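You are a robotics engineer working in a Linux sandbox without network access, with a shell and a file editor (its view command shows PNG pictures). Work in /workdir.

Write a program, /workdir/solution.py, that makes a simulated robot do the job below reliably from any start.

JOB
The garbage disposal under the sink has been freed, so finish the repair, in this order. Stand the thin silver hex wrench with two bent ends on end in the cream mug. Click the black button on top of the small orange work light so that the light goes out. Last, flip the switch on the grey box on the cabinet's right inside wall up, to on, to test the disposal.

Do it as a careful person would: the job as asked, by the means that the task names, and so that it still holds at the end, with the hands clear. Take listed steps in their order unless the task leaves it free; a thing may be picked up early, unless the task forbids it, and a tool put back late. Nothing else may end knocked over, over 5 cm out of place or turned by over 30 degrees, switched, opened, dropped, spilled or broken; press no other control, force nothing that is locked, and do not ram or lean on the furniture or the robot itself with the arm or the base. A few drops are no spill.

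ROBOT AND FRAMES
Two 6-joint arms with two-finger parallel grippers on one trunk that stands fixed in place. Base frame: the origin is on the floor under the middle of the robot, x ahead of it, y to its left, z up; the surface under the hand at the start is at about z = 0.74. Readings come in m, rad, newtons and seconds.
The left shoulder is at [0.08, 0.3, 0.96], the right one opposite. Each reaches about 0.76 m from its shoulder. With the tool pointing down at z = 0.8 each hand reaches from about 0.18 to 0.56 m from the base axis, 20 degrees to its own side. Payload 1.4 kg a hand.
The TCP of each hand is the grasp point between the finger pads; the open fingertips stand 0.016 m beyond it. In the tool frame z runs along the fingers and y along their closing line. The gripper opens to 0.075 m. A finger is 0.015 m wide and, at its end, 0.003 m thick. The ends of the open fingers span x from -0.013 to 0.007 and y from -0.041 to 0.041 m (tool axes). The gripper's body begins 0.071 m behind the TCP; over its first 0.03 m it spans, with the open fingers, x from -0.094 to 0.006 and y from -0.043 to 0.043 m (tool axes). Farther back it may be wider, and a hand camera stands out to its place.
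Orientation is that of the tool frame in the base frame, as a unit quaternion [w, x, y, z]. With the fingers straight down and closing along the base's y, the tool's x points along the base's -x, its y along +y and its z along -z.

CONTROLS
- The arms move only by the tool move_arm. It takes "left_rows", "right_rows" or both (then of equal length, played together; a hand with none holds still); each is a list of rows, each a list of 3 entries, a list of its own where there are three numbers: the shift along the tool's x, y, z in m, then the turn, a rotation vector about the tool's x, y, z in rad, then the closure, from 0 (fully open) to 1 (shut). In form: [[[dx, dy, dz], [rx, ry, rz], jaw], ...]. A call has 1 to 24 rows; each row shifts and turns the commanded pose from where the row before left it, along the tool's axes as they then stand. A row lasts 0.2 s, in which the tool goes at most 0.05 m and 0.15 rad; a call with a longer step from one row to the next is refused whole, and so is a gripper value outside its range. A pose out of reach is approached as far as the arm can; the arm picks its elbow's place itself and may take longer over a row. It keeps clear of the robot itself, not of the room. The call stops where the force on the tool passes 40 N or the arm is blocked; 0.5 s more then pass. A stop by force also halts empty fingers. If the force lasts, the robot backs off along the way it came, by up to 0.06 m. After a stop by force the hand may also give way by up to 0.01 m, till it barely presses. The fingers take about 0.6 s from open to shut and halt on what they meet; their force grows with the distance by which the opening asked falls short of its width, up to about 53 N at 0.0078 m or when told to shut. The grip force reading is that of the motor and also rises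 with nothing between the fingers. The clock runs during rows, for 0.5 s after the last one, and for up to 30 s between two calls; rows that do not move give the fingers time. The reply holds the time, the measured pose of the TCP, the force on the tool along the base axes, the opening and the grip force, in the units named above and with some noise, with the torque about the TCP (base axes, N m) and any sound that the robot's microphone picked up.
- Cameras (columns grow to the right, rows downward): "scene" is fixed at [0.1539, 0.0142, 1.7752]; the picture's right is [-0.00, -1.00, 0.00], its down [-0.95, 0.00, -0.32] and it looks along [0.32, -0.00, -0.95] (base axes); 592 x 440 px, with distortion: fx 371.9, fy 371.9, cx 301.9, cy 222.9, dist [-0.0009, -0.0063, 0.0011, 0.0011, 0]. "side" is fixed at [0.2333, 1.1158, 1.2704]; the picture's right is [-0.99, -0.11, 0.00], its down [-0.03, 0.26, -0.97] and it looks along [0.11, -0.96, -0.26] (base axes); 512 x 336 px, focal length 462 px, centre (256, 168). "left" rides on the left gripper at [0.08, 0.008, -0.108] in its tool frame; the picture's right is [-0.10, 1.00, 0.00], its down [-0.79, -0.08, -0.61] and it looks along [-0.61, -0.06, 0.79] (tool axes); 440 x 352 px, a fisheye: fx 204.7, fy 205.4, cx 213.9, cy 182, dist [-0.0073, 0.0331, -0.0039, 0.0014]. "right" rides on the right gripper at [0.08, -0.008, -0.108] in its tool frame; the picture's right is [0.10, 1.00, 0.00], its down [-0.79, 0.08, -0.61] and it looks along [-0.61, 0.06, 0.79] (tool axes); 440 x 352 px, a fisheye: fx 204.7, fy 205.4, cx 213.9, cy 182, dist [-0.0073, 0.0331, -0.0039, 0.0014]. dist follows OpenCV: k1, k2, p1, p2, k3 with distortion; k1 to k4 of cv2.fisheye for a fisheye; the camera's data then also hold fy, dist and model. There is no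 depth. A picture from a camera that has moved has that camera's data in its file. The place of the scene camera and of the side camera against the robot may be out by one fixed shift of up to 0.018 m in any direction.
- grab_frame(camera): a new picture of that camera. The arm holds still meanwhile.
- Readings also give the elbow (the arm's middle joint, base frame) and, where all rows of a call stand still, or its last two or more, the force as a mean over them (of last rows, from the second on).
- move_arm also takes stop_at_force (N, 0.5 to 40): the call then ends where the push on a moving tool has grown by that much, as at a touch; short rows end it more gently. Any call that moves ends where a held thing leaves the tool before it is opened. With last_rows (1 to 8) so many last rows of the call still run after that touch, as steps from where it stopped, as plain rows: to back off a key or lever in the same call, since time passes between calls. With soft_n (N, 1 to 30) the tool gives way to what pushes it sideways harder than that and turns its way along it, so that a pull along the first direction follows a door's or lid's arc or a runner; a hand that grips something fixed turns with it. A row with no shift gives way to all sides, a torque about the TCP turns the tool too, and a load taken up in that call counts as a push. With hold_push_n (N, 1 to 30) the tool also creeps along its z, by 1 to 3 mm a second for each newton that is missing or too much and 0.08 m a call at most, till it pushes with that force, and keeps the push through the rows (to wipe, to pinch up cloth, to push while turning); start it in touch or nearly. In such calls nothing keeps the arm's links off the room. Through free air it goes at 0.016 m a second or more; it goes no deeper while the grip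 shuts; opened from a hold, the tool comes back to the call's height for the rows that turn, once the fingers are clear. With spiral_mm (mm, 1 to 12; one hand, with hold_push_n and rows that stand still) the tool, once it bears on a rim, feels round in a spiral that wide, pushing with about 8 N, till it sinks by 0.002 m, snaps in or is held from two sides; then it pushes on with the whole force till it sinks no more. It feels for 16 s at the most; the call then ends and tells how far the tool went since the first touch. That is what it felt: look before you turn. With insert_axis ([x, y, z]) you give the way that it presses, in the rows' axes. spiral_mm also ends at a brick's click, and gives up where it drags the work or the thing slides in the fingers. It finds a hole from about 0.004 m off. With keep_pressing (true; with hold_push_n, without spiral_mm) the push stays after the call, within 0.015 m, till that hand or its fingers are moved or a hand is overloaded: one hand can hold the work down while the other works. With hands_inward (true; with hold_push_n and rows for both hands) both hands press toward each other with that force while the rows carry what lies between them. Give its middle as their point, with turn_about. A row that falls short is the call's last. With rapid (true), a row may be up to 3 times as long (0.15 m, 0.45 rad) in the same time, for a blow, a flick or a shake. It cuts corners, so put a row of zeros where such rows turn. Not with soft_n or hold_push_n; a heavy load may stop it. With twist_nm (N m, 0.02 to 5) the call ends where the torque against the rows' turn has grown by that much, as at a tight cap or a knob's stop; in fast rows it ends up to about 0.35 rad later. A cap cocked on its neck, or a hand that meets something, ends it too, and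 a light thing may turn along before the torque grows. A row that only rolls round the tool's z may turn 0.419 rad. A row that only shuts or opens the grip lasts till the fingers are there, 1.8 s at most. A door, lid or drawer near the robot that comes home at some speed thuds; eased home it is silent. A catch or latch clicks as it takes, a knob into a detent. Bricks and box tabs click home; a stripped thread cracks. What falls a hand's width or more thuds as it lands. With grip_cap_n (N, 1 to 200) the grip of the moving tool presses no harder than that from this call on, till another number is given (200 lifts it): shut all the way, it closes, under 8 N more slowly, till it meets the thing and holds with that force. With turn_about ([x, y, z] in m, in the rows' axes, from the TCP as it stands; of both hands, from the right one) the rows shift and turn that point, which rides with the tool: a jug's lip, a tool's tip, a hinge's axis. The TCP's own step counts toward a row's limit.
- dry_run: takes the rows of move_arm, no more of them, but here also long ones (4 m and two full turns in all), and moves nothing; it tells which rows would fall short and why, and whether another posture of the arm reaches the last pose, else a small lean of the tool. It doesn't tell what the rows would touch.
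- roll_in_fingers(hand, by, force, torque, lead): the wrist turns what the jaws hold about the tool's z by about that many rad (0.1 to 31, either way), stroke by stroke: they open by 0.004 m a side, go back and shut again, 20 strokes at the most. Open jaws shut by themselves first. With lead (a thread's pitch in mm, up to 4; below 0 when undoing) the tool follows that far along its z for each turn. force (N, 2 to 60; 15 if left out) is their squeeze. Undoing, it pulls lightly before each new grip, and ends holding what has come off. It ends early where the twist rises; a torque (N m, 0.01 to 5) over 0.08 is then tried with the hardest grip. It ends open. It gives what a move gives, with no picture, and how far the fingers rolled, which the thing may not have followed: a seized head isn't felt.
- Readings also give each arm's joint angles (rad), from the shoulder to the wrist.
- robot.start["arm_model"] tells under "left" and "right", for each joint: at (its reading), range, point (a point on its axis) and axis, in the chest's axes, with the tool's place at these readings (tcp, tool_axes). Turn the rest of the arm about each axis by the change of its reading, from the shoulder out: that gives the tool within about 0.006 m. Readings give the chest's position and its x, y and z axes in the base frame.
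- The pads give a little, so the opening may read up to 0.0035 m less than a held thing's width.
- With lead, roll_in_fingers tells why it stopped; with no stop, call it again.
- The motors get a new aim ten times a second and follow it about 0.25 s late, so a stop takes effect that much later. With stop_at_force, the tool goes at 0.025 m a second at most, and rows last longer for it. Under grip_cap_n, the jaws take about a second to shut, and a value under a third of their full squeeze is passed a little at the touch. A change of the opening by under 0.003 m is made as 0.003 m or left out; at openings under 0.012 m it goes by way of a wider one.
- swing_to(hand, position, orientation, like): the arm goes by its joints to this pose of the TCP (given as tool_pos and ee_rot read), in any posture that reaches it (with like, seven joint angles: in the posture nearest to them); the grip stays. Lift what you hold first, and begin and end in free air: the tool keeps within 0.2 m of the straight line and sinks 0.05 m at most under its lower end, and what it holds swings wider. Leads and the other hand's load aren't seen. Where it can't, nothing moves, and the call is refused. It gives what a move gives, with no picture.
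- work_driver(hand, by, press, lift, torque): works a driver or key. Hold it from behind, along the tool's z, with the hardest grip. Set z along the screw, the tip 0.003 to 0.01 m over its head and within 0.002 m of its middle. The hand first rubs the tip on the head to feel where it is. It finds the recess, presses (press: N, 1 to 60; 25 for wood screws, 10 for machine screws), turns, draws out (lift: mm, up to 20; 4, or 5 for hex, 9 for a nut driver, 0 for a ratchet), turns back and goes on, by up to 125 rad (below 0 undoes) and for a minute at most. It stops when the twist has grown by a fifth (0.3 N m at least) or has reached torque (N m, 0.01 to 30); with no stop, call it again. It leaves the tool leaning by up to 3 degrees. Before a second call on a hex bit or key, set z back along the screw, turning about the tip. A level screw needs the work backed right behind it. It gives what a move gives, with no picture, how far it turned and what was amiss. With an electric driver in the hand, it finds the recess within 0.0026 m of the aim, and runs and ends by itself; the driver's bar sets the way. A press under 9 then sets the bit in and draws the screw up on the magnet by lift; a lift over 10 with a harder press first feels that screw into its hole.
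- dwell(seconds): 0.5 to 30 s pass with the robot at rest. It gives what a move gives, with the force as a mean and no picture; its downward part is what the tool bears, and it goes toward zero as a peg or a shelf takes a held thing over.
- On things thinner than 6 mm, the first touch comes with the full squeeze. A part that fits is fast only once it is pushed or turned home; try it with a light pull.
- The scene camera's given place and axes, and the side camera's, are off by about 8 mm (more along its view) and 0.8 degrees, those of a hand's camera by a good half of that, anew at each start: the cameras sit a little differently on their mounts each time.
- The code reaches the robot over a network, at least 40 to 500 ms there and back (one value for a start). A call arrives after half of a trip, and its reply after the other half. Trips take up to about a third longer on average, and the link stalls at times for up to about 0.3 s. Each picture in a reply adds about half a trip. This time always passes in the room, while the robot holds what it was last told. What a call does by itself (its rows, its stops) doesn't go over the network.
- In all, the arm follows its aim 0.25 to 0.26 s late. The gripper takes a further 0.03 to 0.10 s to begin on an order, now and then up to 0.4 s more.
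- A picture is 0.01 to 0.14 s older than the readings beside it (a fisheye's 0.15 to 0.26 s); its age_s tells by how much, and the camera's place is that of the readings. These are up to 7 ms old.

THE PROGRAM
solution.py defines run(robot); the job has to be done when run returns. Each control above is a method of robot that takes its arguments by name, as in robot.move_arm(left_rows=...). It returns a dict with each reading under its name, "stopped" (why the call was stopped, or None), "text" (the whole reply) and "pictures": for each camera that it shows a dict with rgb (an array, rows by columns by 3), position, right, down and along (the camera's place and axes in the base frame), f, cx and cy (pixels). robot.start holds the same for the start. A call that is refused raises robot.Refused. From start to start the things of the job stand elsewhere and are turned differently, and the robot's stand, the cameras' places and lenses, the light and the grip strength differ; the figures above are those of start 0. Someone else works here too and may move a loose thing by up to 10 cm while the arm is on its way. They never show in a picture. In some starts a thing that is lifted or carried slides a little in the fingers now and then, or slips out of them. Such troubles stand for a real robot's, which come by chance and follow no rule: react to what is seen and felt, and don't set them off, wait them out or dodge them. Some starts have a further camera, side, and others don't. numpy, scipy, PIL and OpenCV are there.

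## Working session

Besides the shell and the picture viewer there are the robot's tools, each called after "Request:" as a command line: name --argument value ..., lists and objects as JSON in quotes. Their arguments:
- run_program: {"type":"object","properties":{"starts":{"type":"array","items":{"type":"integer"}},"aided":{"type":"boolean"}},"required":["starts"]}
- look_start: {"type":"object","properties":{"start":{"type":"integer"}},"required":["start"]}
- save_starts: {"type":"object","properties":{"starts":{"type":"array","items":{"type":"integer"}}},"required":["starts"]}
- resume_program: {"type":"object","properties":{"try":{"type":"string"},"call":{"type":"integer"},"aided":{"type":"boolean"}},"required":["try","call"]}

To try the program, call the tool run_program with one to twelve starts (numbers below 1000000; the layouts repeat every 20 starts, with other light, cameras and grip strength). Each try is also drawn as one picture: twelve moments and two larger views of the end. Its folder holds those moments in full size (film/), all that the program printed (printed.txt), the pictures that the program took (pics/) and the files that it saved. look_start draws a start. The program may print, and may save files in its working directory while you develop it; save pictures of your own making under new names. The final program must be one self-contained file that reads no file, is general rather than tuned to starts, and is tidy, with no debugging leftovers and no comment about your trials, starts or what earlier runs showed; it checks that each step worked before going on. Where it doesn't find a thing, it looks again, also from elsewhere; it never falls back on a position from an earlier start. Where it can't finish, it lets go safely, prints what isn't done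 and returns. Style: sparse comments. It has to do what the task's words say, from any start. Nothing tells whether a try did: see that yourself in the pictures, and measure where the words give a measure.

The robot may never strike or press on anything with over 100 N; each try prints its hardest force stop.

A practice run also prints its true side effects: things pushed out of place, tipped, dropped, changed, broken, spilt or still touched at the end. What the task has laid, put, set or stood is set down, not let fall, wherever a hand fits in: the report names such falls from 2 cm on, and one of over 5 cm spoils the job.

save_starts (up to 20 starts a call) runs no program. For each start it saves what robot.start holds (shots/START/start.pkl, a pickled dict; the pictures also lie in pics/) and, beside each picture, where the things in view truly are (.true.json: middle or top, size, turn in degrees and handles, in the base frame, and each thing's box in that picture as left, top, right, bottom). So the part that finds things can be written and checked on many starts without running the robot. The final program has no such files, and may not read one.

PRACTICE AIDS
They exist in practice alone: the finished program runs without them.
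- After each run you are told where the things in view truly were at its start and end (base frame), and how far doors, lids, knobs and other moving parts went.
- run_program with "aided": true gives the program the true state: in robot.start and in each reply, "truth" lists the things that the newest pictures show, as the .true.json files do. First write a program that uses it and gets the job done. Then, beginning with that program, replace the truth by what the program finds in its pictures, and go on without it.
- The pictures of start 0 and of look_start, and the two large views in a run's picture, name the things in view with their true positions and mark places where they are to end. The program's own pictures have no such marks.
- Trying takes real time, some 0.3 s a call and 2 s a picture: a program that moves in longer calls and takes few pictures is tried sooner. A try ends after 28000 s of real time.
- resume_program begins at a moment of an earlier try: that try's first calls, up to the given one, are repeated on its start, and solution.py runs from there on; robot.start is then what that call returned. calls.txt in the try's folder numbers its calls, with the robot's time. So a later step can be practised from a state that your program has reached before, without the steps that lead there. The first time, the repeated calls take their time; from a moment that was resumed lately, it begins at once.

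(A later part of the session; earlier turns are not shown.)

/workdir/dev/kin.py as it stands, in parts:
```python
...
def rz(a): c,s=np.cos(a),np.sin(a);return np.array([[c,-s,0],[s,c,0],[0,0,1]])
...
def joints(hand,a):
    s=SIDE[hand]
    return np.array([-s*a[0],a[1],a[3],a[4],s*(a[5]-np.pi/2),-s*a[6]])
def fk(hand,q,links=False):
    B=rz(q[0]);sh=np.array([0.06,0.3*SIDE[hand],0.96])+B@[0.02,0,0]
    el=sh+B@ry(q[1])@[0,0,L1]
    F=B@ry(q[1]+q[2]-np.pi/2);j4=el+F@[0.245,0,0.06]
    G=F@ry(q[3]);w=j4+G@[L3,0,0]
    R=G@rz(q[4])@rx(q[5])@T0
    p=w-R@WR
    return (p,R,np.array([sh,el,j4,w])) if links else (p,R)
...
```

```bash
cd /workdir; ls runs/002_start0 runs/002_start0/*/ | head -60; cat runs/002_start0/printed.txt | head -130 | cut -c1-220; head -5 runs/002_start0/calls.txt
```

```text
runs/002_start0:
calls.txt
film
film.png
pics
printed.txt
solution.py

runs/002_start0/film/:
00_0s.png
01_6s.png
02_11s.png
03_11s.png
04_17s.png
05_22s.png
06_28s.png
07_33s.png
08_39s.png
09_39s.png
10_44s.png
11_49s.png

runs/002_start0/pics/:
000_left.json
000_left.png
000_right.json
000_right.png
000_scene.json
000_scene.png
000_side.json
000_side.png
051_right.json
051_right.png
067_right.json
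067_right.png
068_side.json
068_side.png
start 0.0 [0.3977, -0.2994, 0.8847] [0.002, -0.002, 1.0, 0.004] [0.5, -0.2, -0.2] 0.075 0.1 None ['scene', 'right', 'left', 'side']
clock: 0.8
left_tool_pos: [0.398, 0.3007, 0.8855]
left_ee_rot: [0.003, 0.0, 1.0, -0.004]
left_wrist_force: [0.4, -0.5, -0.3]
left_mean force: [-0.01, 0.23, 0.06]
left_ft_torque: [0.02, 0.01, 0.0]
left_opening: 0.075
left_gripper_force: 0.1
left_joint angles: [-0.005, 0.466, 0.0, 1.627, 1.045, 1.564, -0.005]
left_elbow: [0.1992, 0.301, 1.196]
right_tool_pos: [0.3978, -0.2995, 0.8847]
right_ee_rot: [0.002, -0.002, 1.0, 0.004]
right_wrist_force: [0.3, 0.0, 0.2]
right_mean force: [0.58, -0.06, -0.05]
right_ft_torque: [0.02, 0.03, 0.0]
right_opening: 0.075
right_gripper_force: 0.0
right_joint angles: [-0.002, 0.468, 0.0, 1.628, 1.044, 1.562, -0.005]
right_elbow: [0.199, -0.3, 1.1961]
right joints allow a turn about the tool's z of: [2.094, -2.094]
chest position: [0.0, -0.0, 0.9599]
chest axes: [[1.0, 0.0, 0.0], [0.0, 1.0, 0.0], [0.0, 0.0, 1.0]]
z 0.8 [0.3978, -0.2995, 0.8847] [0.002, -0.002, 1.0, 0.004] [0.3, 0.0, 0.2] 0.075 0.0 None []
z 1.6 [0.3978, -0.2995, 0.8847] [0.002, -0.002, 1.0, 0.004] [-0.9, 0.6, 0.4] 0.075 0.1 None []
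z 2.4 [0.3978, -0.2995, 0.8847] [0.002, -0.002, 1.0, 0.004] [-0.5, -0.8, 0.0] 0.075 0.1 None []
z 3.1 [0.3977, -0.2995, 0.8847] [0.002, -0.002, 1.0, 0.004] [0.7, 0.3, -1.1] 0.075 0.0 None []
up 4.1 [0.3965, -0.3002, 0.9385] [-0.006, -0.001, 1.0, 0.004] [-3.9, 0.1, -3.1] 0.075 0.1 None []
z 4.9 [0.3966, -0.3, 0.9386] [-0.006, -0.001, 1.0, 0.004] [-0.7, 0.2, -2.8] 0.075 0.0 None []
z 5.7 [0.3967, -0.3, 0.9387] [-0.006, -0.001, 1.0, 0.004] [-1.4, 0.4, -2.0] 0.075 0.1 None []
z 6.5 [0.3967, -0.3001, 0.9387] [-0.005, -0.001, 1.0, 0.004] [-0.3, -0.2, -1.5] 0.075 0.0 None []
down 7.4 [0.4005, -0.3002, 0.891] [0.01, -0.001, 1.0, 0.004] [0.3, 0.2, 2.6] 0.075 0.0 None []
z 8.2 [0.3997, -0.2999, 0.8903] [0.009, -0.001, 1.0, 0.005] [0.7, 0.2, 2.2] 0.075 0.0 None []
z 9.0 [0.3997, -0.2999, 0.8902] [0.009, -0.001, 1.0, 0.005] [-0.7, -0.2, 1.9] 0.075 0.0 None []
y2 9.8 [0.3997, -0.2991, 0.8901] [0.009, -0.002, 1.0, 0.005] [-0.9, -0.6, 1.7] 0.075 0.1 None []
y2 10.6 [0.3995, -0.2972, 0.8894] [0.009, -0.002, 1.0, 0.005] [-0.6, -0.8, 1.8] 0.075 0.0 None []
y2 11.4 [0.3996, -0.295, 0.8895] [0.008, -0.003, 1.0, 0.004] [0.5, -0.5, 1.2] 0.075 0.1 None []
y2 12.1 [0.3995, -0.2933, 0.8893] [0.008, -0.003, 1.0, 0.004] [0.4, -0.7, 1.9] 0.075 0.0 None []
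y2 12.9 [0.3993, -0.2912, 0.8883] [0.006, -0.003, 1.0, 0.004] [-2.2, -0.9, -0.2] 0.075 0.1 None []
y2 13.7 [0.399, -0.2891, 0.8881] [0.006, -0.002, 1.0, 0.004] [0.9, -0.8, 1.1] 0.075 0.1 None []
y2 14.5 [0.3986, -0.2872, 0.8878] [0.005, -0.003, 1.0, 0.004] [-2.4, -0.3, 1.1] 0.075 0.1 None []
y2 15.2 [0.3984, -0.2853, 0.8877] [0.005, -0.003, 1.0, 0.004] [-0.6, -0.8, 1.2] 0.075 0.0 None []
y-2 16.0 [0.3984, -0.2857, 0.8877] [0.005, -0.003, 1.0, 0.004] [-0.8, -0.4, 0.8] 0.075 0.1 None []
y-2 16.8 [0.3984, -0.2868, 0.8876] [0.005, -0.001, 1.0, 0.004] [0.6, 1.2, 0.8] 0.075 0.0 None []
y-2 17.6 [0.3984, -0.2875, 0.8877] [0.005, -0.001, 1.0, 0.004] [0.3, 0.7, -0.2] 0.075 0.1 None []
y-2 18.4 [0.3986, -0.2897, 0.8877] [0.005, -0.001, 1.0, 0.004] [-0.1, 0.9, 0.2] 0.075 0.0 None []
y-2 19.1 [0.3986, -0.2918, 0.8875] [0.005, -0.001, 1.0, 0.004] [0.1, 1.3, 0.0] 0.075 0.0 None []
y-2 19.9 [0.3988, -0.2939, 0.8877] [0.005, -0.001, 1.0, 0.004] [0.0, 0.9, 1.2] 0.075 0.0 None []
y-2 20.7 [0.3987, -0.2957, 0.8876] [0.005, -0.001, 1.0, 0.004] [-0.6, 0.0, 0.4] 0.075 0.2 None []
y-2 21.5 [0.3987, -0.2976, 0.8875] [0.005, -0.001, 1.0, 0.004] [0.4, 0.2, 0.7] 0.075 0.1 None []
z-2 22.2 [0.3982, -0.2976, 0.8877] [0.004, -0.001, 1.0, 0.004] [-1.3, -0.2, 0.4] 0.075 0.1 None []
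z-2 23.0 [0.3969, -0.2976, 0.8882] [0.002, -0.001, 1.0, 0.004] [-1.8, 0.0, -1.3] 0.075 0.1 None []
z-2 23.8 [0.3961, -0.2977, 0.889] [0.0, -0.001, 1.0, 0.004] [1.0, 1.2, -0.7] 0.075 0.1 None []
z-2 24.6 [0.3962, -0.2978, 0.8901] [-0.001, -0.001, 1.0, 0.004] [-3.0, 0.1, -1.2] 0.075 0.0 None []
z-2 25.4 [0.3971, -0.2976, 0.8924] [0.0, -0.001, 1.0, 0.004] [0.1, 0.5, -1.0] 0.075 0.0 None []
z-2 26.1 [0.3958, -0.2977, 0.8931] [-0.003, -0.001, 1.0, 0.004] [-1.6, 1.5, -1.5] 0.075 0.1 None []
z-2 26.9 [0.3957, -0.2978, 0.8944] [-0.003, -0.001, 1.0, 0.004] [-0.6, 0.9, -1.7] 0.075 0.0 None []
z-2 27.7 [0.3956, -0.2979, 0.8958] [-0.004, -0.001, 1.0, 0.004] [-0.6, 0.7, -1.9] 0.075 0.1 None []
z+2 28.5 [0.3959, -0.298, 0.8956] [-0.004, -0.001, 1.0, 0.004] [-2.9, 0.3, -1.5] 0.075 0.1 None []
z+2 29.3 [0.3965, -0.2985, 0.8954] [-0.002, -0.001, 1.0, 0.004] [1.1, -0.8, 0.9] 0.075 0.0 None []
z+2 30.0 [0.3981, -0.2985, 0.8948] [0.001, -0.001, 1.0, 0.004] [2.3, 0.3, 0.3] 0.075 0.1 None []
z+2 30.8 [0.3977, -0.2984, 0.8936] [0.001, -0.001, 1.0, 0.004] [-2.3, 1.2, -0.6] 0.075 0.0 None []
z+2 31.6 [0.3984, -0.2985, 0.8921] [0.003, -0.001, 1.0, 0.004] [2.0, 0.6, 0.6] 0.075 0.1 None []
z+2 32.4 [0.3988, -0.2986, 0.8909] [0.004, -0.001, 1.0, 0.004] [1.2, 1.2, 0.8] 0.075 0.1 None []
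z+2 33.1 [0.3993, -0.2985, 0.8899] [0.005, -0.001, 1.0, 0.004] [0.4, 0.8, 1.9] 0.075 0.0 None []
z+2 33.9 [0.3988, -0.2985, 0.8878] [0.005, -0.001, 1.0, 0.004] [-0.2, -0.1, 1.0] 0.075 0.0 None []
shut 35.1 [0.3986, -0.2986, 0.8879] [0.005, -0.001, 1.0, 0.004] [-1.0, 0.1, 1.8] 0.0 36.8 None []
taken dict_keys(['stopped', 'text', 'taken', 'truth', 'pictures'])
right hand would fall short: row 1 (row 1: joint 4 at its end (1 is at the shoulder); short by 0.375 m and 0.0 rad; no clear posture reaches the last pose from here) dict_keys(['stopped', 'text', 'right hand would fall s
clock: 36.2
left_tool_pos: [0.398, 0.3006, 0.8855]
left_ee_rot: [0.003, 0.0, 1.0, -0.004]
left_wrist_force: [0.4, -0.2, -0.9]
left_ft_torque: [-0.02, 0.02, 0.02]
left_opening: 0.075
left_gripper_force: 0.0
left_joint angles: [-0.005, 0.466, 0.0, 1.627, 1.045, 1.564, -0.005]
left_elbow: [0.1989, 0.3009, 1.1959]
right_tool_pos: [0.3534, -0.299, 0.951]
right_ee_rot: [0.004, -0.002, 1.0, 0.002]
right_wrist_force: [2.9, -0.2, 0.3]
right_ft_torque: [0.05, -0.05, 0.03]
right_opening: 0.0
right_gripper_force: 36.5
right_joint angles: [0.0, 0.246, 0.0, 1.662, 1.225, 1.567, -0.002]
right_elbow: [0.144, -0.3001, 1.216]
chest position: [0.0, -0.0, 0.9599]
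chest axes: [[1.0, 0.0, 0.0], [0.0, 1.0, 0.0], [0.0, 0.0, 1.0]]
swing 36.2 [0.3534, -0.299, 0.951] [0.004, -0.002, 1.0, 0.002] [2.9, -0.2, 0.3] 0.0 36.5 None []
z 37.0 [0.3533, -0.2988, 0.951] [0.004, -0.002, 1.0, 0.002] [2.4, 0.9, 1.4] 0.0 37.1 None []
z 37.8 [0.3533, -0.2988, 0.9509] [0.004, -0.002, 1.0, 0.002] [1.8, -0.1, 1.8] 0.0 37.0 None []
dn 39.2 [0.3531, -0.2985, 0.794] [0.006, -0.003, 1.0, 0.002] [1.5, -0.1, 1.4] 0.0 36.5 None []
clock: 41.8
left_tool_pos: [0.398, 0.3006, 0.8855]
left_ee_rot: [0.003, 0.0, 1.0, -0.004]
left_wrist_force: [0.5, -0.3, -0.4]
left_ft_torque: [0.02, 0.02, 0.0]
left_opening: 0.075
left_gripper_force: 0.0
left_joint angles: [-0.005, 0.466, 0.0, 1.627, 1.045, 1.564, -0.005]
left_elbow: [0.1981, 0.3009, 1.1959]
right_tool_pos: [0.3528, -0.2985, 0.7551]
right_ee_rot: [0.004, -0.003, 1.0, 0.003]
right_wrist_force: [-0.1, -0.4, -0.1]
right_ft_torque: [-0.03, 0.03, -0.04]
right_opening: 0.0
right_gripper_force: 37.2
right_joint angles: [0.003, 0.576, 0.0, 2.061, 0.496, 1.566, -0.002]
right_elbow: [0.224, -0.3, 1.1809]
right joints allow a turn about the tool's z of: [2.094, -2.094]
chest position: [0.0, -0.0, 0.9599]
chest axes: [[1.0, 0.0, 0.0], [0.0, 1.0, 0.0], [0.0, 0.0, 1.0]]
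stopped in row 5 (right hand): the force on the tool changed by as much as was asked; the commanded pose now lies on the row's line, as far along as the tool got
touch 41.8 [0.3528, -0.2985, 0.7551] [0.004, -0.003, 1.0, 0.003] [-0.1, -0.4, -0.1] 0.0 37.2 stopped in row 5 (right hand): the force on the tool changed by as much as was asked; the commanded pose now lies on the row's 
z 42.6 [0.3528, -0.2985, 0.7551] [0.004, -0.003, 1.0, 0.003] [-0.2, 0.3, -0.5] 0.0 37.0 None []
z 43.5 [0.3528, -0.2985, 0.755] [0.004, -0.003, 1.0, 0.003] [0.4, 0.5, 0.5] 0.0 37.2 None []
z+3 44.2 [0.3533, -0.2986, 0.7549] [0.005, -0.003, 1.0, 0.003] [-0.1, 0.1, 2.7] 0.0 37.7 None []
z+3 45.0 [0.3533, -0.2986, 0.7546] [0.005, -0.003, 1.0, 0.003] [-1.5, 0.6, 3.9] 0.0 36.8 None []
z+3 45.8 [0.3533, -0.2986, 0.7544] [0.005, -0.003, 1.0, 0.003] [-2.5, 0.3, 6.1] 0.0 36.8 None []
z+3 46.5 [0.3532, -0.2988, 0.7541] [0.005, -0.003, 1.0, 0.003] [-2.7, 0.3, 9.0] 0.0 36.7 None []
z+3 47.3 [0.3532, -0.2989, 0.7539] [0.005, -0.003, 1.0, 0.003] [-3.6, 0.1, 10.9] 0.0 36.9 None []
up 48.7 [0.3484, -0.2986, 0.855] [-0.001, -0.003, 1.0, 0.003] [-0.6, -0.5, -1.6] 0.0 37.0 None []
1 0.8 s move_arm
2 1.6 s move_arm
3 2.4 s move_arm
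4 3.1 s move_arm
5 4.1 s move_arm
```

View /workdir/runs/002_start0/film.png

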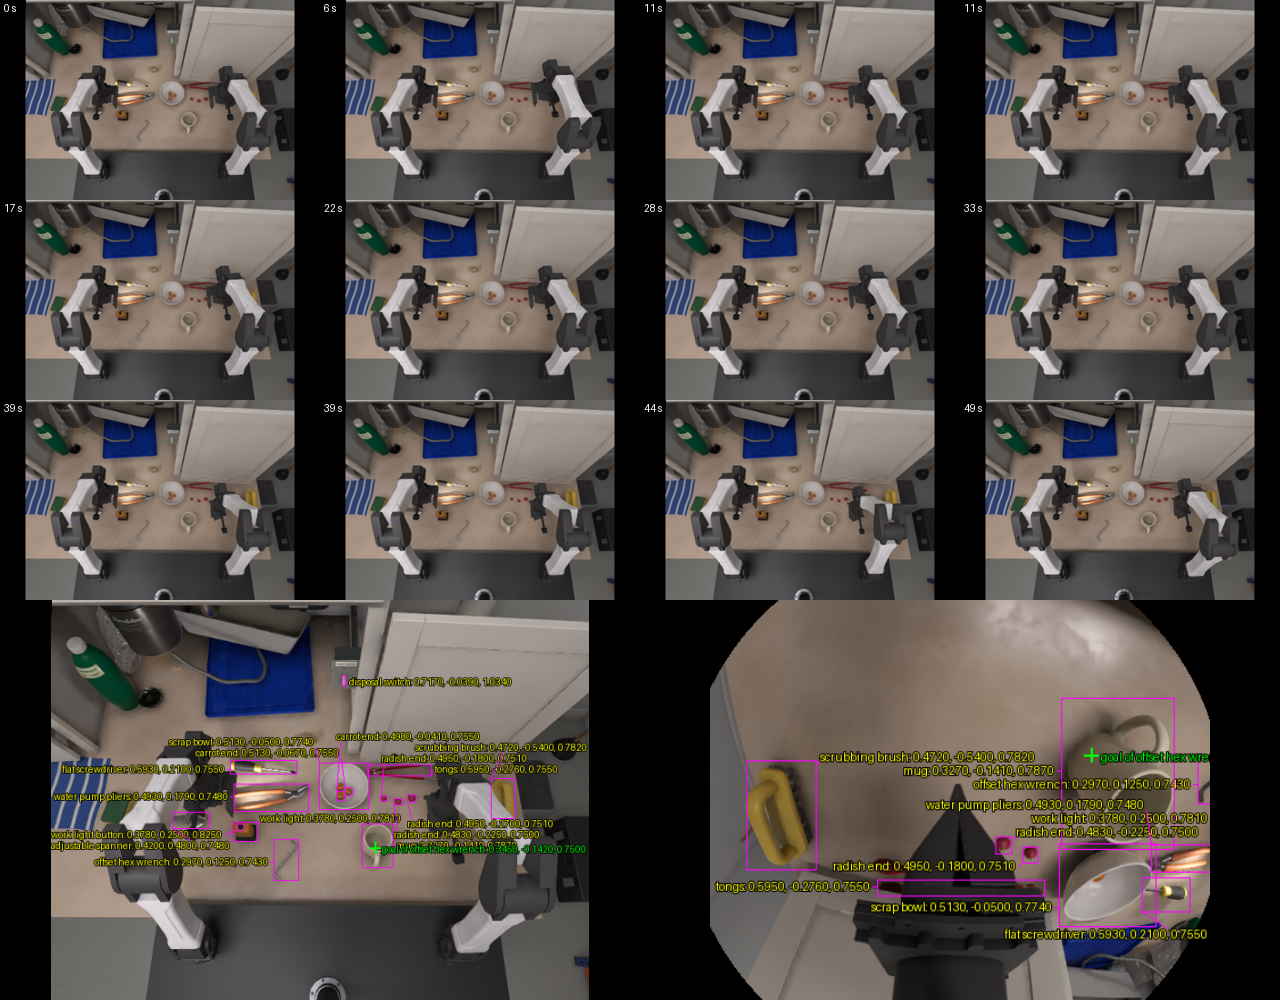

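```bash
cd /workdir/dev && cat > cam.py <<'E'
import numpy as np, cv2
class Cam:
    def __init__(s,d):
        s.rgb=d.get('rgb');s.p=np.array(d['position'],float)
        u,_,v=np.linalg.svd(np.array([d['right'],d['down'],d['along']],float).T);s.R=u@v
        s.f=np.array([d['f'],d.get('fy',d['f'])]);s.c=np.array([d['cx'],d['cy']])
        s.model=d.get('model');s.k=np.array(d.get('dist',[0]*5),float)
    def pix(s,X):
        X=(np.asarray(X,float)-s.p)@s.R;x,y,z=X[...,0],X[...,1],X[...,2];k=s.k
        if s.model=='fisheye':
            r=np.hypot(x,y)+1e-12;t=np.arctan2(r,z);t2=np.minimum(t*t,2.5)
            g=t*(1+t2*(k[0]+t2*(k[1]+t2*(k[2]+t2*k[3]))))/r;a,b=x*g,y*g
        else:
            z=np.maximum(z,1e-3);x,y=x/z,y/z;r2=np.minimum(x*x+y*y,1.5);g=1+r2*(k[0]+r2*(k[1]+r2*k[4]))
            a=x*g+2*k[2]*x*y+k[3]*(r2+2*x*x);b=y*g+k[2]*(r2+2*y*y)+2*k[3]*x*y
        return np.stack([a,b],-1)*s.f+s.c
    def ray(s,uv):
        m=((np.asarray(uv,float).reshape(-1,1,2)-s.c)/s.f)
        if s.model=='fisheye':
            m=m[:,0];d=np.linalg.norm(m,axis=1)+1e-12;t=d.copy();k=s.k
            for _ in range(12): t2=t*t;t=0.5*t+0.5*d/(1+t2*(k[0]+t2*(k[1]+t2*(k[2]+t2*k[3]))))
            v=np.c_[m*(np.sin(t)/d)[:,None],np.cos(t)]
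        else:
            v=np.c_[cv2.undistortPoints(m,np.eye(3),s.k)[:,0],np.ones(len(m))];v/=np.linalg.norm(v,axis=1)[:,None]
        return (v@s.R.T).reshape(np.shape(uv)[:-1]+(3,))
    def onz(s,uv,z):
        d=s.ray(uv);return s.p+d*((z-s.p[2])/d[...,2])[...,None]
E
cat > util.py <<'E'
import pickle,json,glob,os
from kin import *;from cam import *
from scipy.optimize import least_squares
np.set_printoptions(precision=4,suppress=True,linewidth=200)
def shot(i):
    s=pickle.load(open(f'/workdir/shots/{i}/start.pkl','rb'));T={}
    for c in s['pictures']: T[c]=json.load(open(f'/workdir/shots/{i}/pics/000_{c}.true.json'))['things']
    s['T']=T;s['t']={t['name']:t for c in T for t in T[c]};return s
def cab(s):
    t=s['t']['disposal switch'];a=np.arctan2(-t['axis'][0],t['axis'][1]);return np.array(t['pivot']),rz(a)
def wire(im,cam,lo,hi,R,p,col,sc):
    import itertools
    C=np.array(list(itertools.product(*zip(lo,hi))))
    for i in range(8):
        for b in (1,2,4):
            if not i&b:
                P=np.linspace(C[i],C[i|b],30)@R.T+p
                ok=((P-cam.p)@cam.R[:,2])>0.02
                if ok.sum()>1: cv2.polylines(im,[np.int32(((cam.pix(P[ok])+0.5)*sc-0.5)*16)],False,col,1,cv2.LINE_AA,4)
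def big(cam,sc,g=0.7): return cv2.resize(np.uint8(255*(cam.rgb/255.)**g),None,fx=sc,fy=sc,interpolation=cv2.INTER_CUBIC)
def save(n,im): cv2.imwrite('/workdir/pics/'+n+'.png',np.ascontiguousarray(im[...,::-1]))
def tile(ims,n):
    h=max(i.shape[0] for i in ims);w=max(i.shape[1] for i in ims);W=np.zeros((h*((len(ims)+n-1)//n),w*n,3),np.uint8)
    for k,i in enumerate(ims): W[k//n*h:k//n*h+i.shape[0],k%n*w:k%n*w+i.shape[1]]=i
    return W
E
cat > ov.py <<'E'
from util import *
ims=[]
for i,c,h in [(2,'side','left'),(1,'side','right'),(15,'side','left'),(0,'side','left')]:
    s=shot(i);cam=Cam(s['pictures'][c]);sc=4;im=big(cam,sc,0.5)
    q=joints(h,s[h+'_joint angles']);p,R,L=fk(h,q,True)
    wire(im,cam,[-0.013,-0.041,0],[0.007,0.041,0.016],R,p,(255,0,0),sc)
    wire(im,cam,[-0.094,-0.043,-0.101],[0.006,0.043,-0.071],R,p,(0,255,0),sc)
    wire(im,cam,[0.065,-0.015,-0.123],[0.095,0.015,-0.093],R,p,(255,255,0),sc)
    wire(im,cam,[-0.074,-0.03,-0.2],[-0.014,0.03,-0.101],R,p,(0,255,255),sc)
    wire(im,cam,[-0.13,-0.03,-0.195],[-0.07,0.03,-0.135],R,p,(255,0,255),sc)
    for x in L: cv2.circle(im,np.int32(cam.pix(x)*sc),4,(255,0,0),-1)
    u=np.int32(cam.pix(L[3]+[0,0,-0.03])*sc);x0=max(u[0]-400,0);y0=max(u[1]-450,0)
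    ims.append(im[y0:y0+900,x0:x0+800])
save('o',cv2.resize(tile(ims,2),None,fx=0.8,fy=0.8,interpolation=cv2.INTER_AREA))
E
python3 ov.py
```

```text
(no output)
```

View /workdir/pics/o.png

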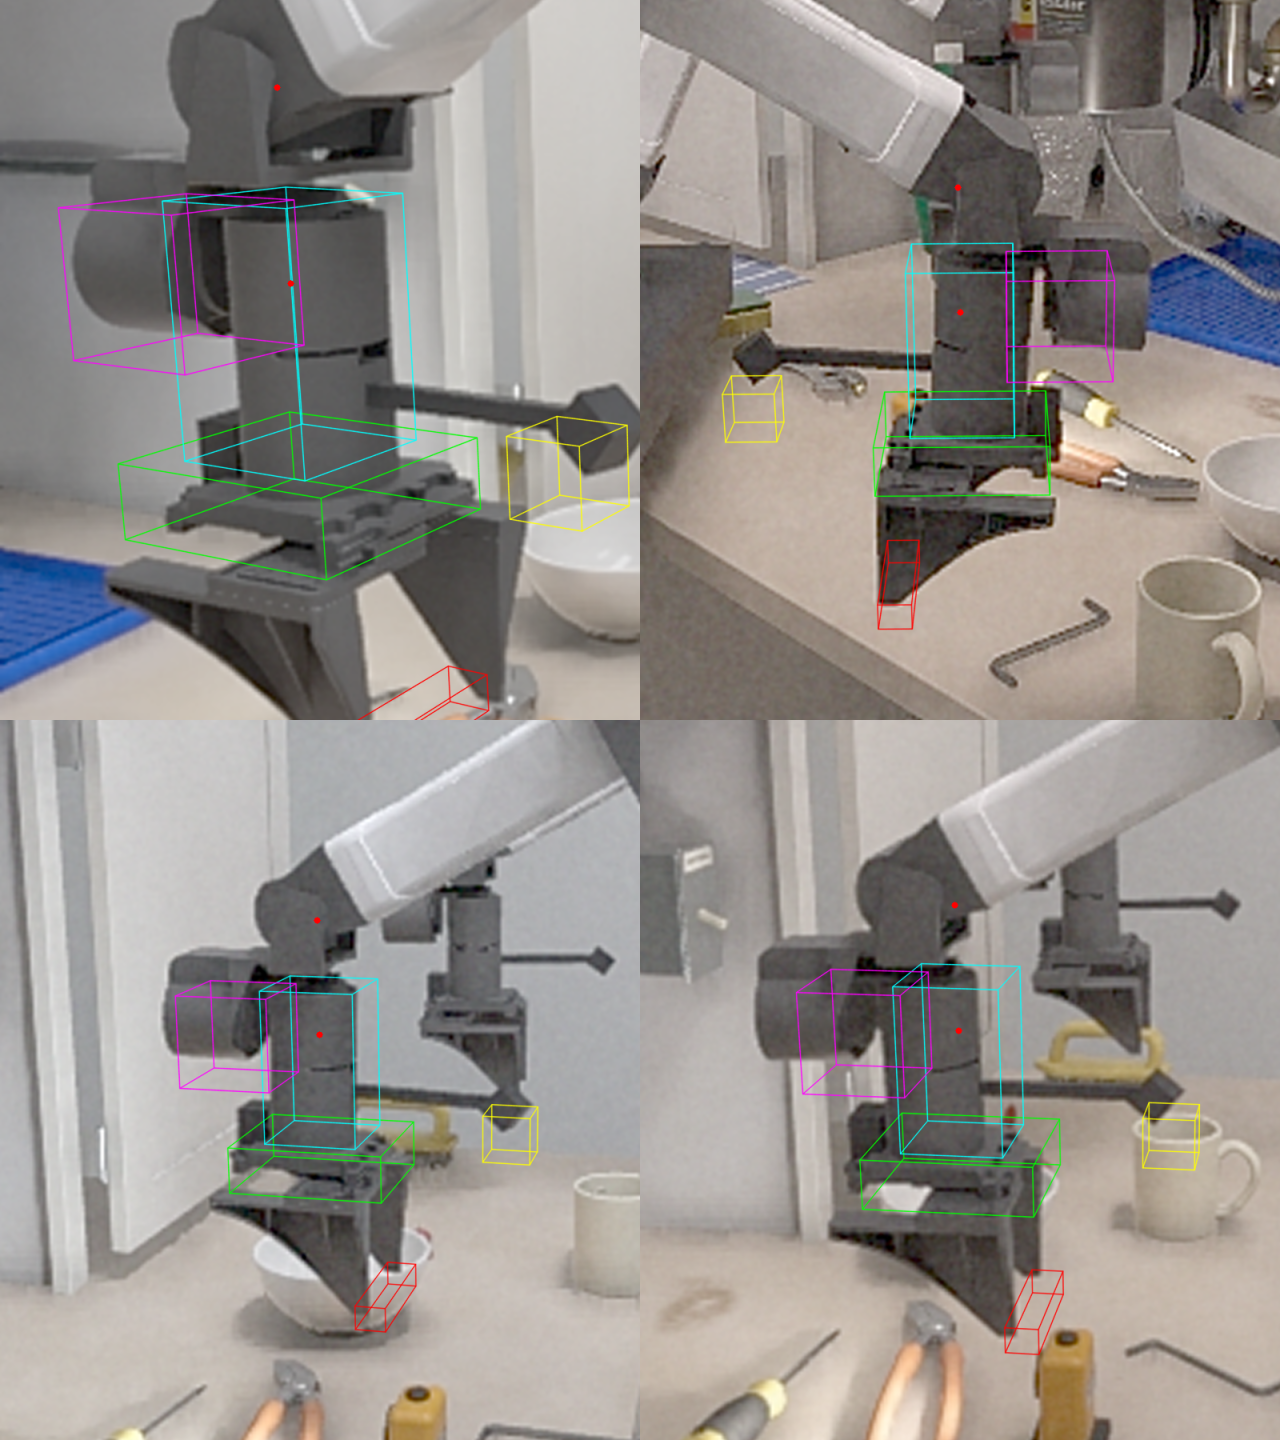

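```bash
cd /workdir/dev && cat >> util.py <<'E'
def truecam(s,c):
    cam=Cam(s['pictures'][c]);X=[];U=[];H,W=cam.rgb.shape[:2]
    for t in s['T'][c]:
        b=t['box']
        if t['name'] in('radish end','carrot end','work light button','disposal switch','work light') and b[0]>0 and b[1]>0 and b[2]<W and b[3]<H:
            X.append(t['centre']);U.append([(b[0]+b[2])/2-0.5,(b[1]+b[3])/2-0.5])
    p0,R0=cam.p.copy(),cam.R.copy()
    def f(x):
        cam.p=p0+x[:3];cam.R=Ro.from_rotvec(x[3:]).as_matrix()@R0
        return np.r_[(cam.pix(np.array(X))-U).ravel()/0.6 if X else [],x[:3]/0.008,x[3:]/0.012]
    r=least_squares(f,np.zeros(6),loss='soft_l1');f(r.x);cam.err=r.x;return cam
E
cat > ov.py <<'E'
from util import *
ims=[]
for i,c in [(0,'side'),(10,'side'),(4,'side'),(13,'side'),(0,'scene'),(12,'scene')]:
    s=shot(i);cam=truecam(s,c);sc=2 if c=='side' else 1.7;im=big(cam,sc,0.6);p,R=cab(s);print(cam.err)
    wire(im,cam,[0,-0.036,-0.058],[0.05,0.036,0.058],R,p,(255,0,0),sc)
    wire(im,cam,[-0.08,-0.07,-0.3],[-0.06,-0.03,0.32],R,p,(0,255,0),sc)
    wire(im,cam,[-0.135,-0.50,-0.29],[-0.10,-0.065,0.31],R,p,(255,255,0),sc)
    wire(im,cam,[-0.10,-0.07,0.32],[0.5,0.85,0.5],R,p,(0,255,255),sc)
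    wire(im,cam,[-0.1,-0.42,0.83],[0.13,0.42,0.893],np.eye(3),np.zeros(3),(255,0,255),sc)
    ims.append(im)
save('o',cv2.resize(tile(ims,2),None,fx=0.85,fy=0.85,interpolation=cv2.INTER_AREA))
E
python3 ov.py
```

```text
Traceback (most recent call last):
  File "/workdir/dev/ov.py", line 4, in <module>
    s=shot(i);cam=truecam(s,c);sc=2 if c=='side' else 1.7;im=big(cam,sc,0.6);p,R=cab(s);print(cam.err)
                  ~~~~~~~^^^^^
  File "/workdir/dev/util.py", line 29, in truecam
    b=t['box']
      ~^^^^^^^
KeyError: 'box'
```

View /workdir/pics/o.png

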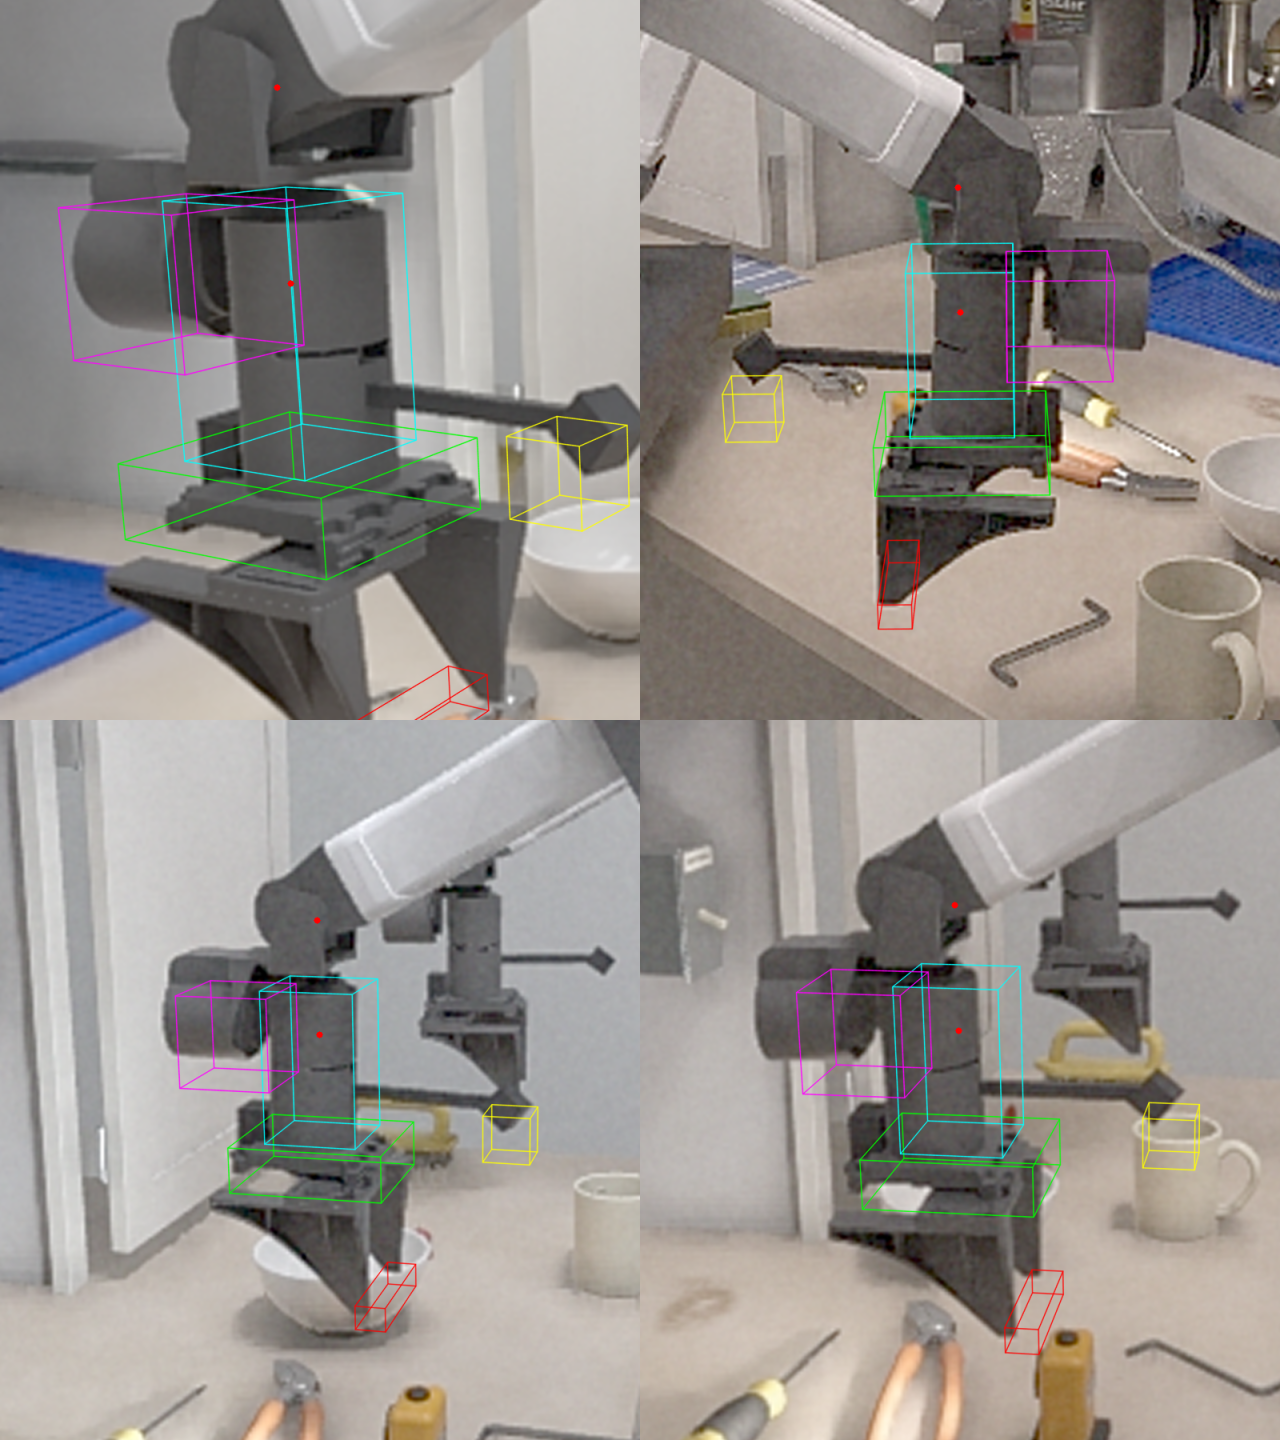

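```bash
cd /workdir/dev && sed -i "s/b=t\['box'\]/b=t.get('box',[0,0,0,0])/" util.py && python3 ov.py
```

```text
[-0.0034 -0.0007 -0.0034  0.0035  0.0055 -0.0074]
[ 0.0032 -0.0063 -0.0006 -0.0062 -0.0039  0.0027]
[ 0.0014 -0.0006 -0.0002 -0.0013 -0.0016 -0.0049]
[-0.0007 -0.0001  0.0002 -0.0011  0.0011 -0.0031]
[-0.0082 -0.0016 -0.0042 -0.0088  0.0104  0.0023]
[ 0.001   0.0078 -0.0117 -0.0002 -0.0074  0.0046]
```

View /workdir/pics/o.png

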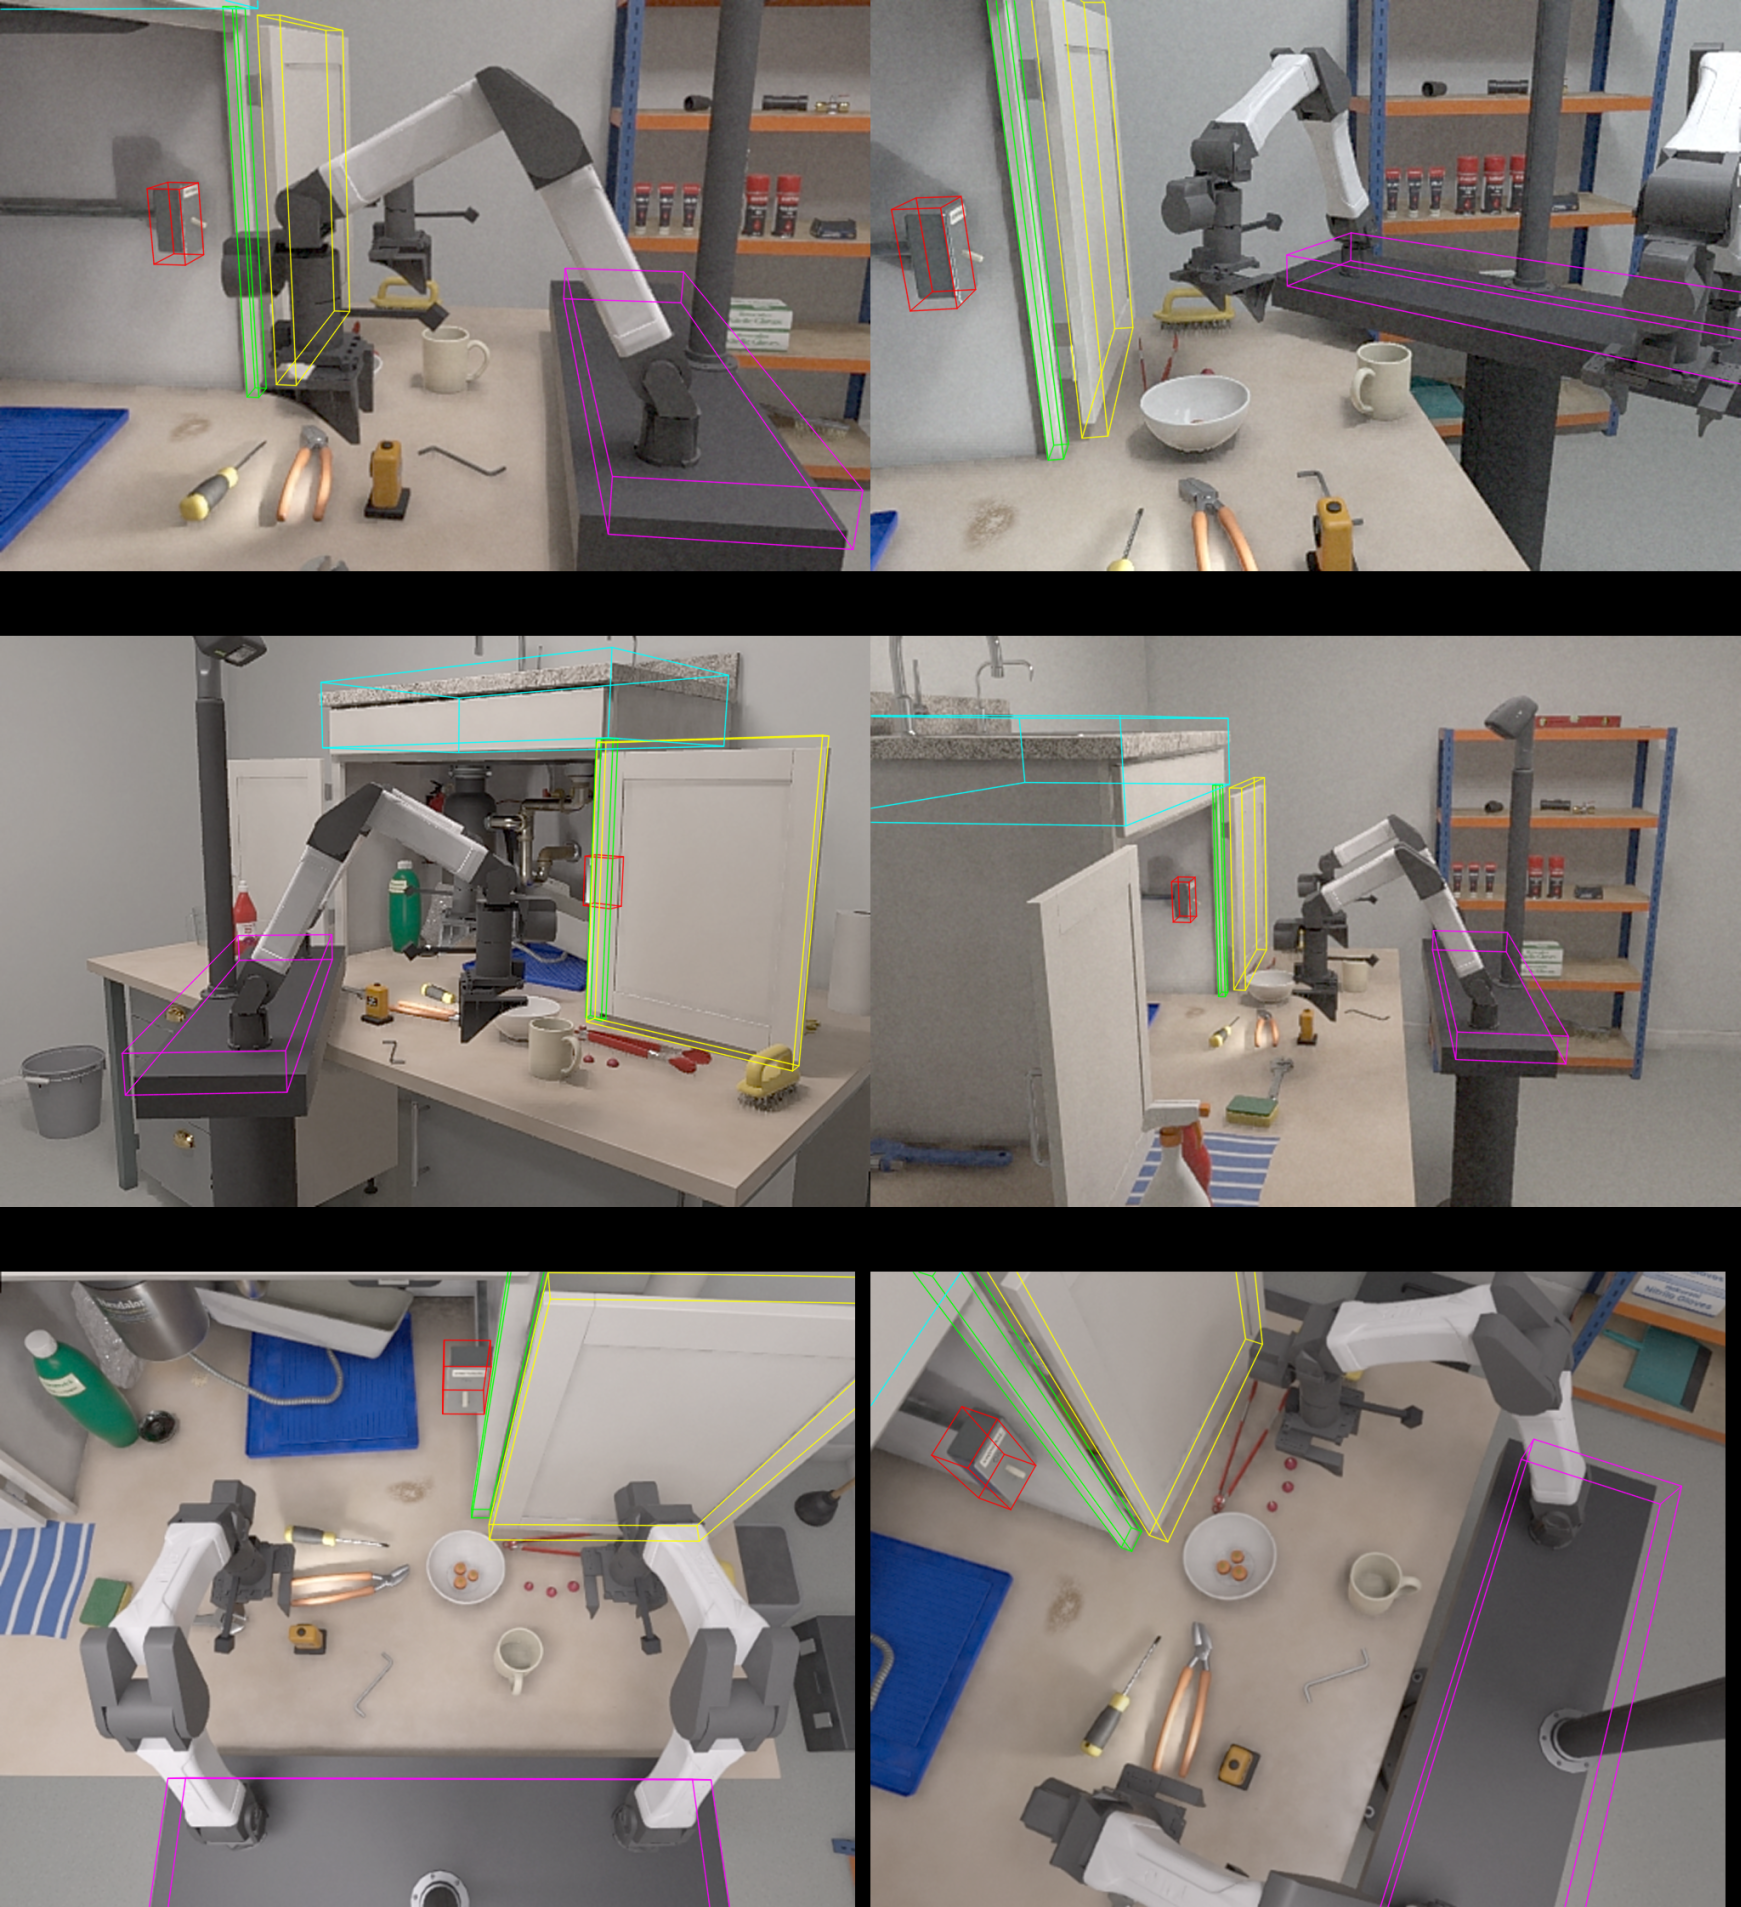

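Request:
save_starts --starts '[20,21,22,23,24,25,26,27,28,29,30,31,32,33,34,35,36,37,38,39]'

```text
shots/20: start.pkl, pics/000_scene.true.json, pics/000_right.true.json, pics/000_left.true.json, pics/000_side.true.json
shots/21: start.pkl, pics/000_scene.true.json, pics/000_right.true.json, pics/000_left.true.json, pics/000_side.true.json
shots/22: start.pkl, pics/000_scene.true.json, pics/000_right.true.json, pics/000_left.true.json, pics/000_side.true.json
shots/23: start.pkl, pics/000_scene.true.json, pics/000_right.true.json, pics/000_left.true.json, pics/000_side.true.json
shots/24: start.pkl, pics/000_scene.true.json, pics/000_right.true.json, pics/000_left.true.json, pics/000_side.true.json
shots/25: start.pkl, pics/000_scene.true.json, pics/000_right.true.json, pics/000_left.true.json, pics/000_side.true.json
shots/26: start.pkl, pics/000_scene.true.json, pics/000_right.true.json, pics/000_left.true.json, pics/000_side.true.json
shots/27: start.pkl, pics/000_scene.true.json, pics/000_right.true.json, pics/000_left.true.json, pics/000_side.true.json
shots/28: start.pkl, pics/000_scene.true.json, pics/000_right.true.json, pics/000_left.true.json, pics/000_side.true.json
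shots/29: start.pkl, pics/000_scene.true.json, pics/000_right.true.json, pics/000_left.true.json, pics/000_side.true.json
shots/30: start.pkl, pics/000_scene.true.json, pics/000_right.true.json, pics/000_left.true.json, pics/000_side.true.json
shots/31: start.pkl, pics/000_scene.true.json, pics/000_right.true.json, pics/000_left.true.json, pics/000_side.true.json
shots/32: start.pkl, pics/000_scene.true.json, pics/000_right.true.json, pics/000_left.true.json, pics/000_side.true.json
shots/33: start.pkl, pics/000_scene.true.json, pics/000_right.true.json, pics/000_left.true.json, pics/000_side.true.json
shots/34: start.pkl, pics/000_scene.true.json, pics/000_right.true.json, pics/000_left.true.json, pics/000_side.true.json
shots/35: start.pkl, pics/000_scene.true.json, pics/000_right.true.json, pics/000_left.true.json, pics/000_side.true.json
shots/36: start.pkl, pics/000_scene.true.json, pics/000_right.true.json, pics/000_left.true.json, pics/000_side.true.json
shots/37: start.pkl, pics/000_scene.true.json, pics/000_right.true.json, pics/000_left.true.json, pics/000_side.true.json
shots/38: start.pkl, pics/000_scene.true.json, pics/000_right.true.json, pics/000_left.true.json, pics/000_side.true.json
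shots/39: start.pkl, pics/000_scene.true.json, pics/000_right.true.json, pics/000_left.true.json, pics/000_side.true.json
```

Request:
save_starts --starts '[40,41,42,43,44,45,46,47,48,49,50,51,52,53,54,55,56,57,58,59]'

```text
shots/40: start.pkl, pics/000_scene.true.json, pics/000_right.true.json, pics/000_left.true.json, pics/000_side.true.json
shots/41: start.pkl, pics/000_scene.true.json, pics/000_right.true.json, pics/000_left.true.json, pics/000_side.true.json
shots/42: start.pkl, pics/000_scene.true.json, pics/000_right.true.json, pics/000_left.true.json, pics/000_side.true.json
shots/43: start.pkl, pics/000_scene.true.json, pics/000_right.true.json, pics/000_left.true.json, pics/000_side.true.json
shots/44: start.pkl, pics/000_scene.true.json, pics/000_right.true.json, pics/000_left.true.json, pics/000_side.true.json
shots/45: start.pkl, pics/000_scene.true.json, pics/000_right.true.json, pics/000_left.true.json, pics/000_side.true.json
shots/46: start.pkl, pics/000_scene.true.json, pics/000_right.true.json, pics/000_left.true.json, pics/000_side.true.json
shots/47: start.pkl, pics/000_scene.true.json, pics/000_right.true.json, pics/000_left.true.json, pics/000_side.true.json
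shots/48: start.pkl, pics/000_scene.true.json, pics/000_right.true.json, pics/000_left.true.json, pics/000_side.true.json
shots/49: start.pkl, pics/000_scene.true.json, pics/000_right.true.json, pics/000_left.true.json, pics/000_side.true.json
shots/50: start.pkl, pics/000_scene.true.json, pics/000_right.true.json, pics/000_left.true.json, pics/000_side.true.json
shots/51: start.pkl, pics/000_scene.true.json, pics/000_right.true.json, pics/000_left.true.json, pics/000_side.true.json
shots/52: start.pkl, pics/000_scene.true.json, pics/000_right.true.json, pics/000_left.true.json, pics/000_side.true.json
shots/53: start.pkl, pics/000_scene.true.json, pics/000_right.true.json, pics/000_left.true.json, pics/000_side.true.json
shots/54: start.pkl, pics/000_scene.true.json, pics/000_right.true.json, pics/000_left.true.json, pics/000_side.true.json
shots/55: start.pkl, pics/000_scene.true.json, pics/000_right.true.json, pics/000_left.true.json, pics/000_side.true.json
shots/56: start.pkl, pics/000_scene.true.json, pics/000_right.true.json, pics/000_left.true.json, pics/000_side.true.json
shots/57: start.pkl, pics/000_scene.true.json, pics/000_right.true.json, pics/000_left.true.json, pics/000_side.true.json
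shots/58: start.pkl, pics/000_scene.true.json, pics/000_right.true.json, pics/000_left.true.json, pics/000_side.true.json
shots/59: start.pkl, pics/000_scene.true.json, pics/000_right.true.json, pics/000_left.true.json, pics/000_side.true.json
```

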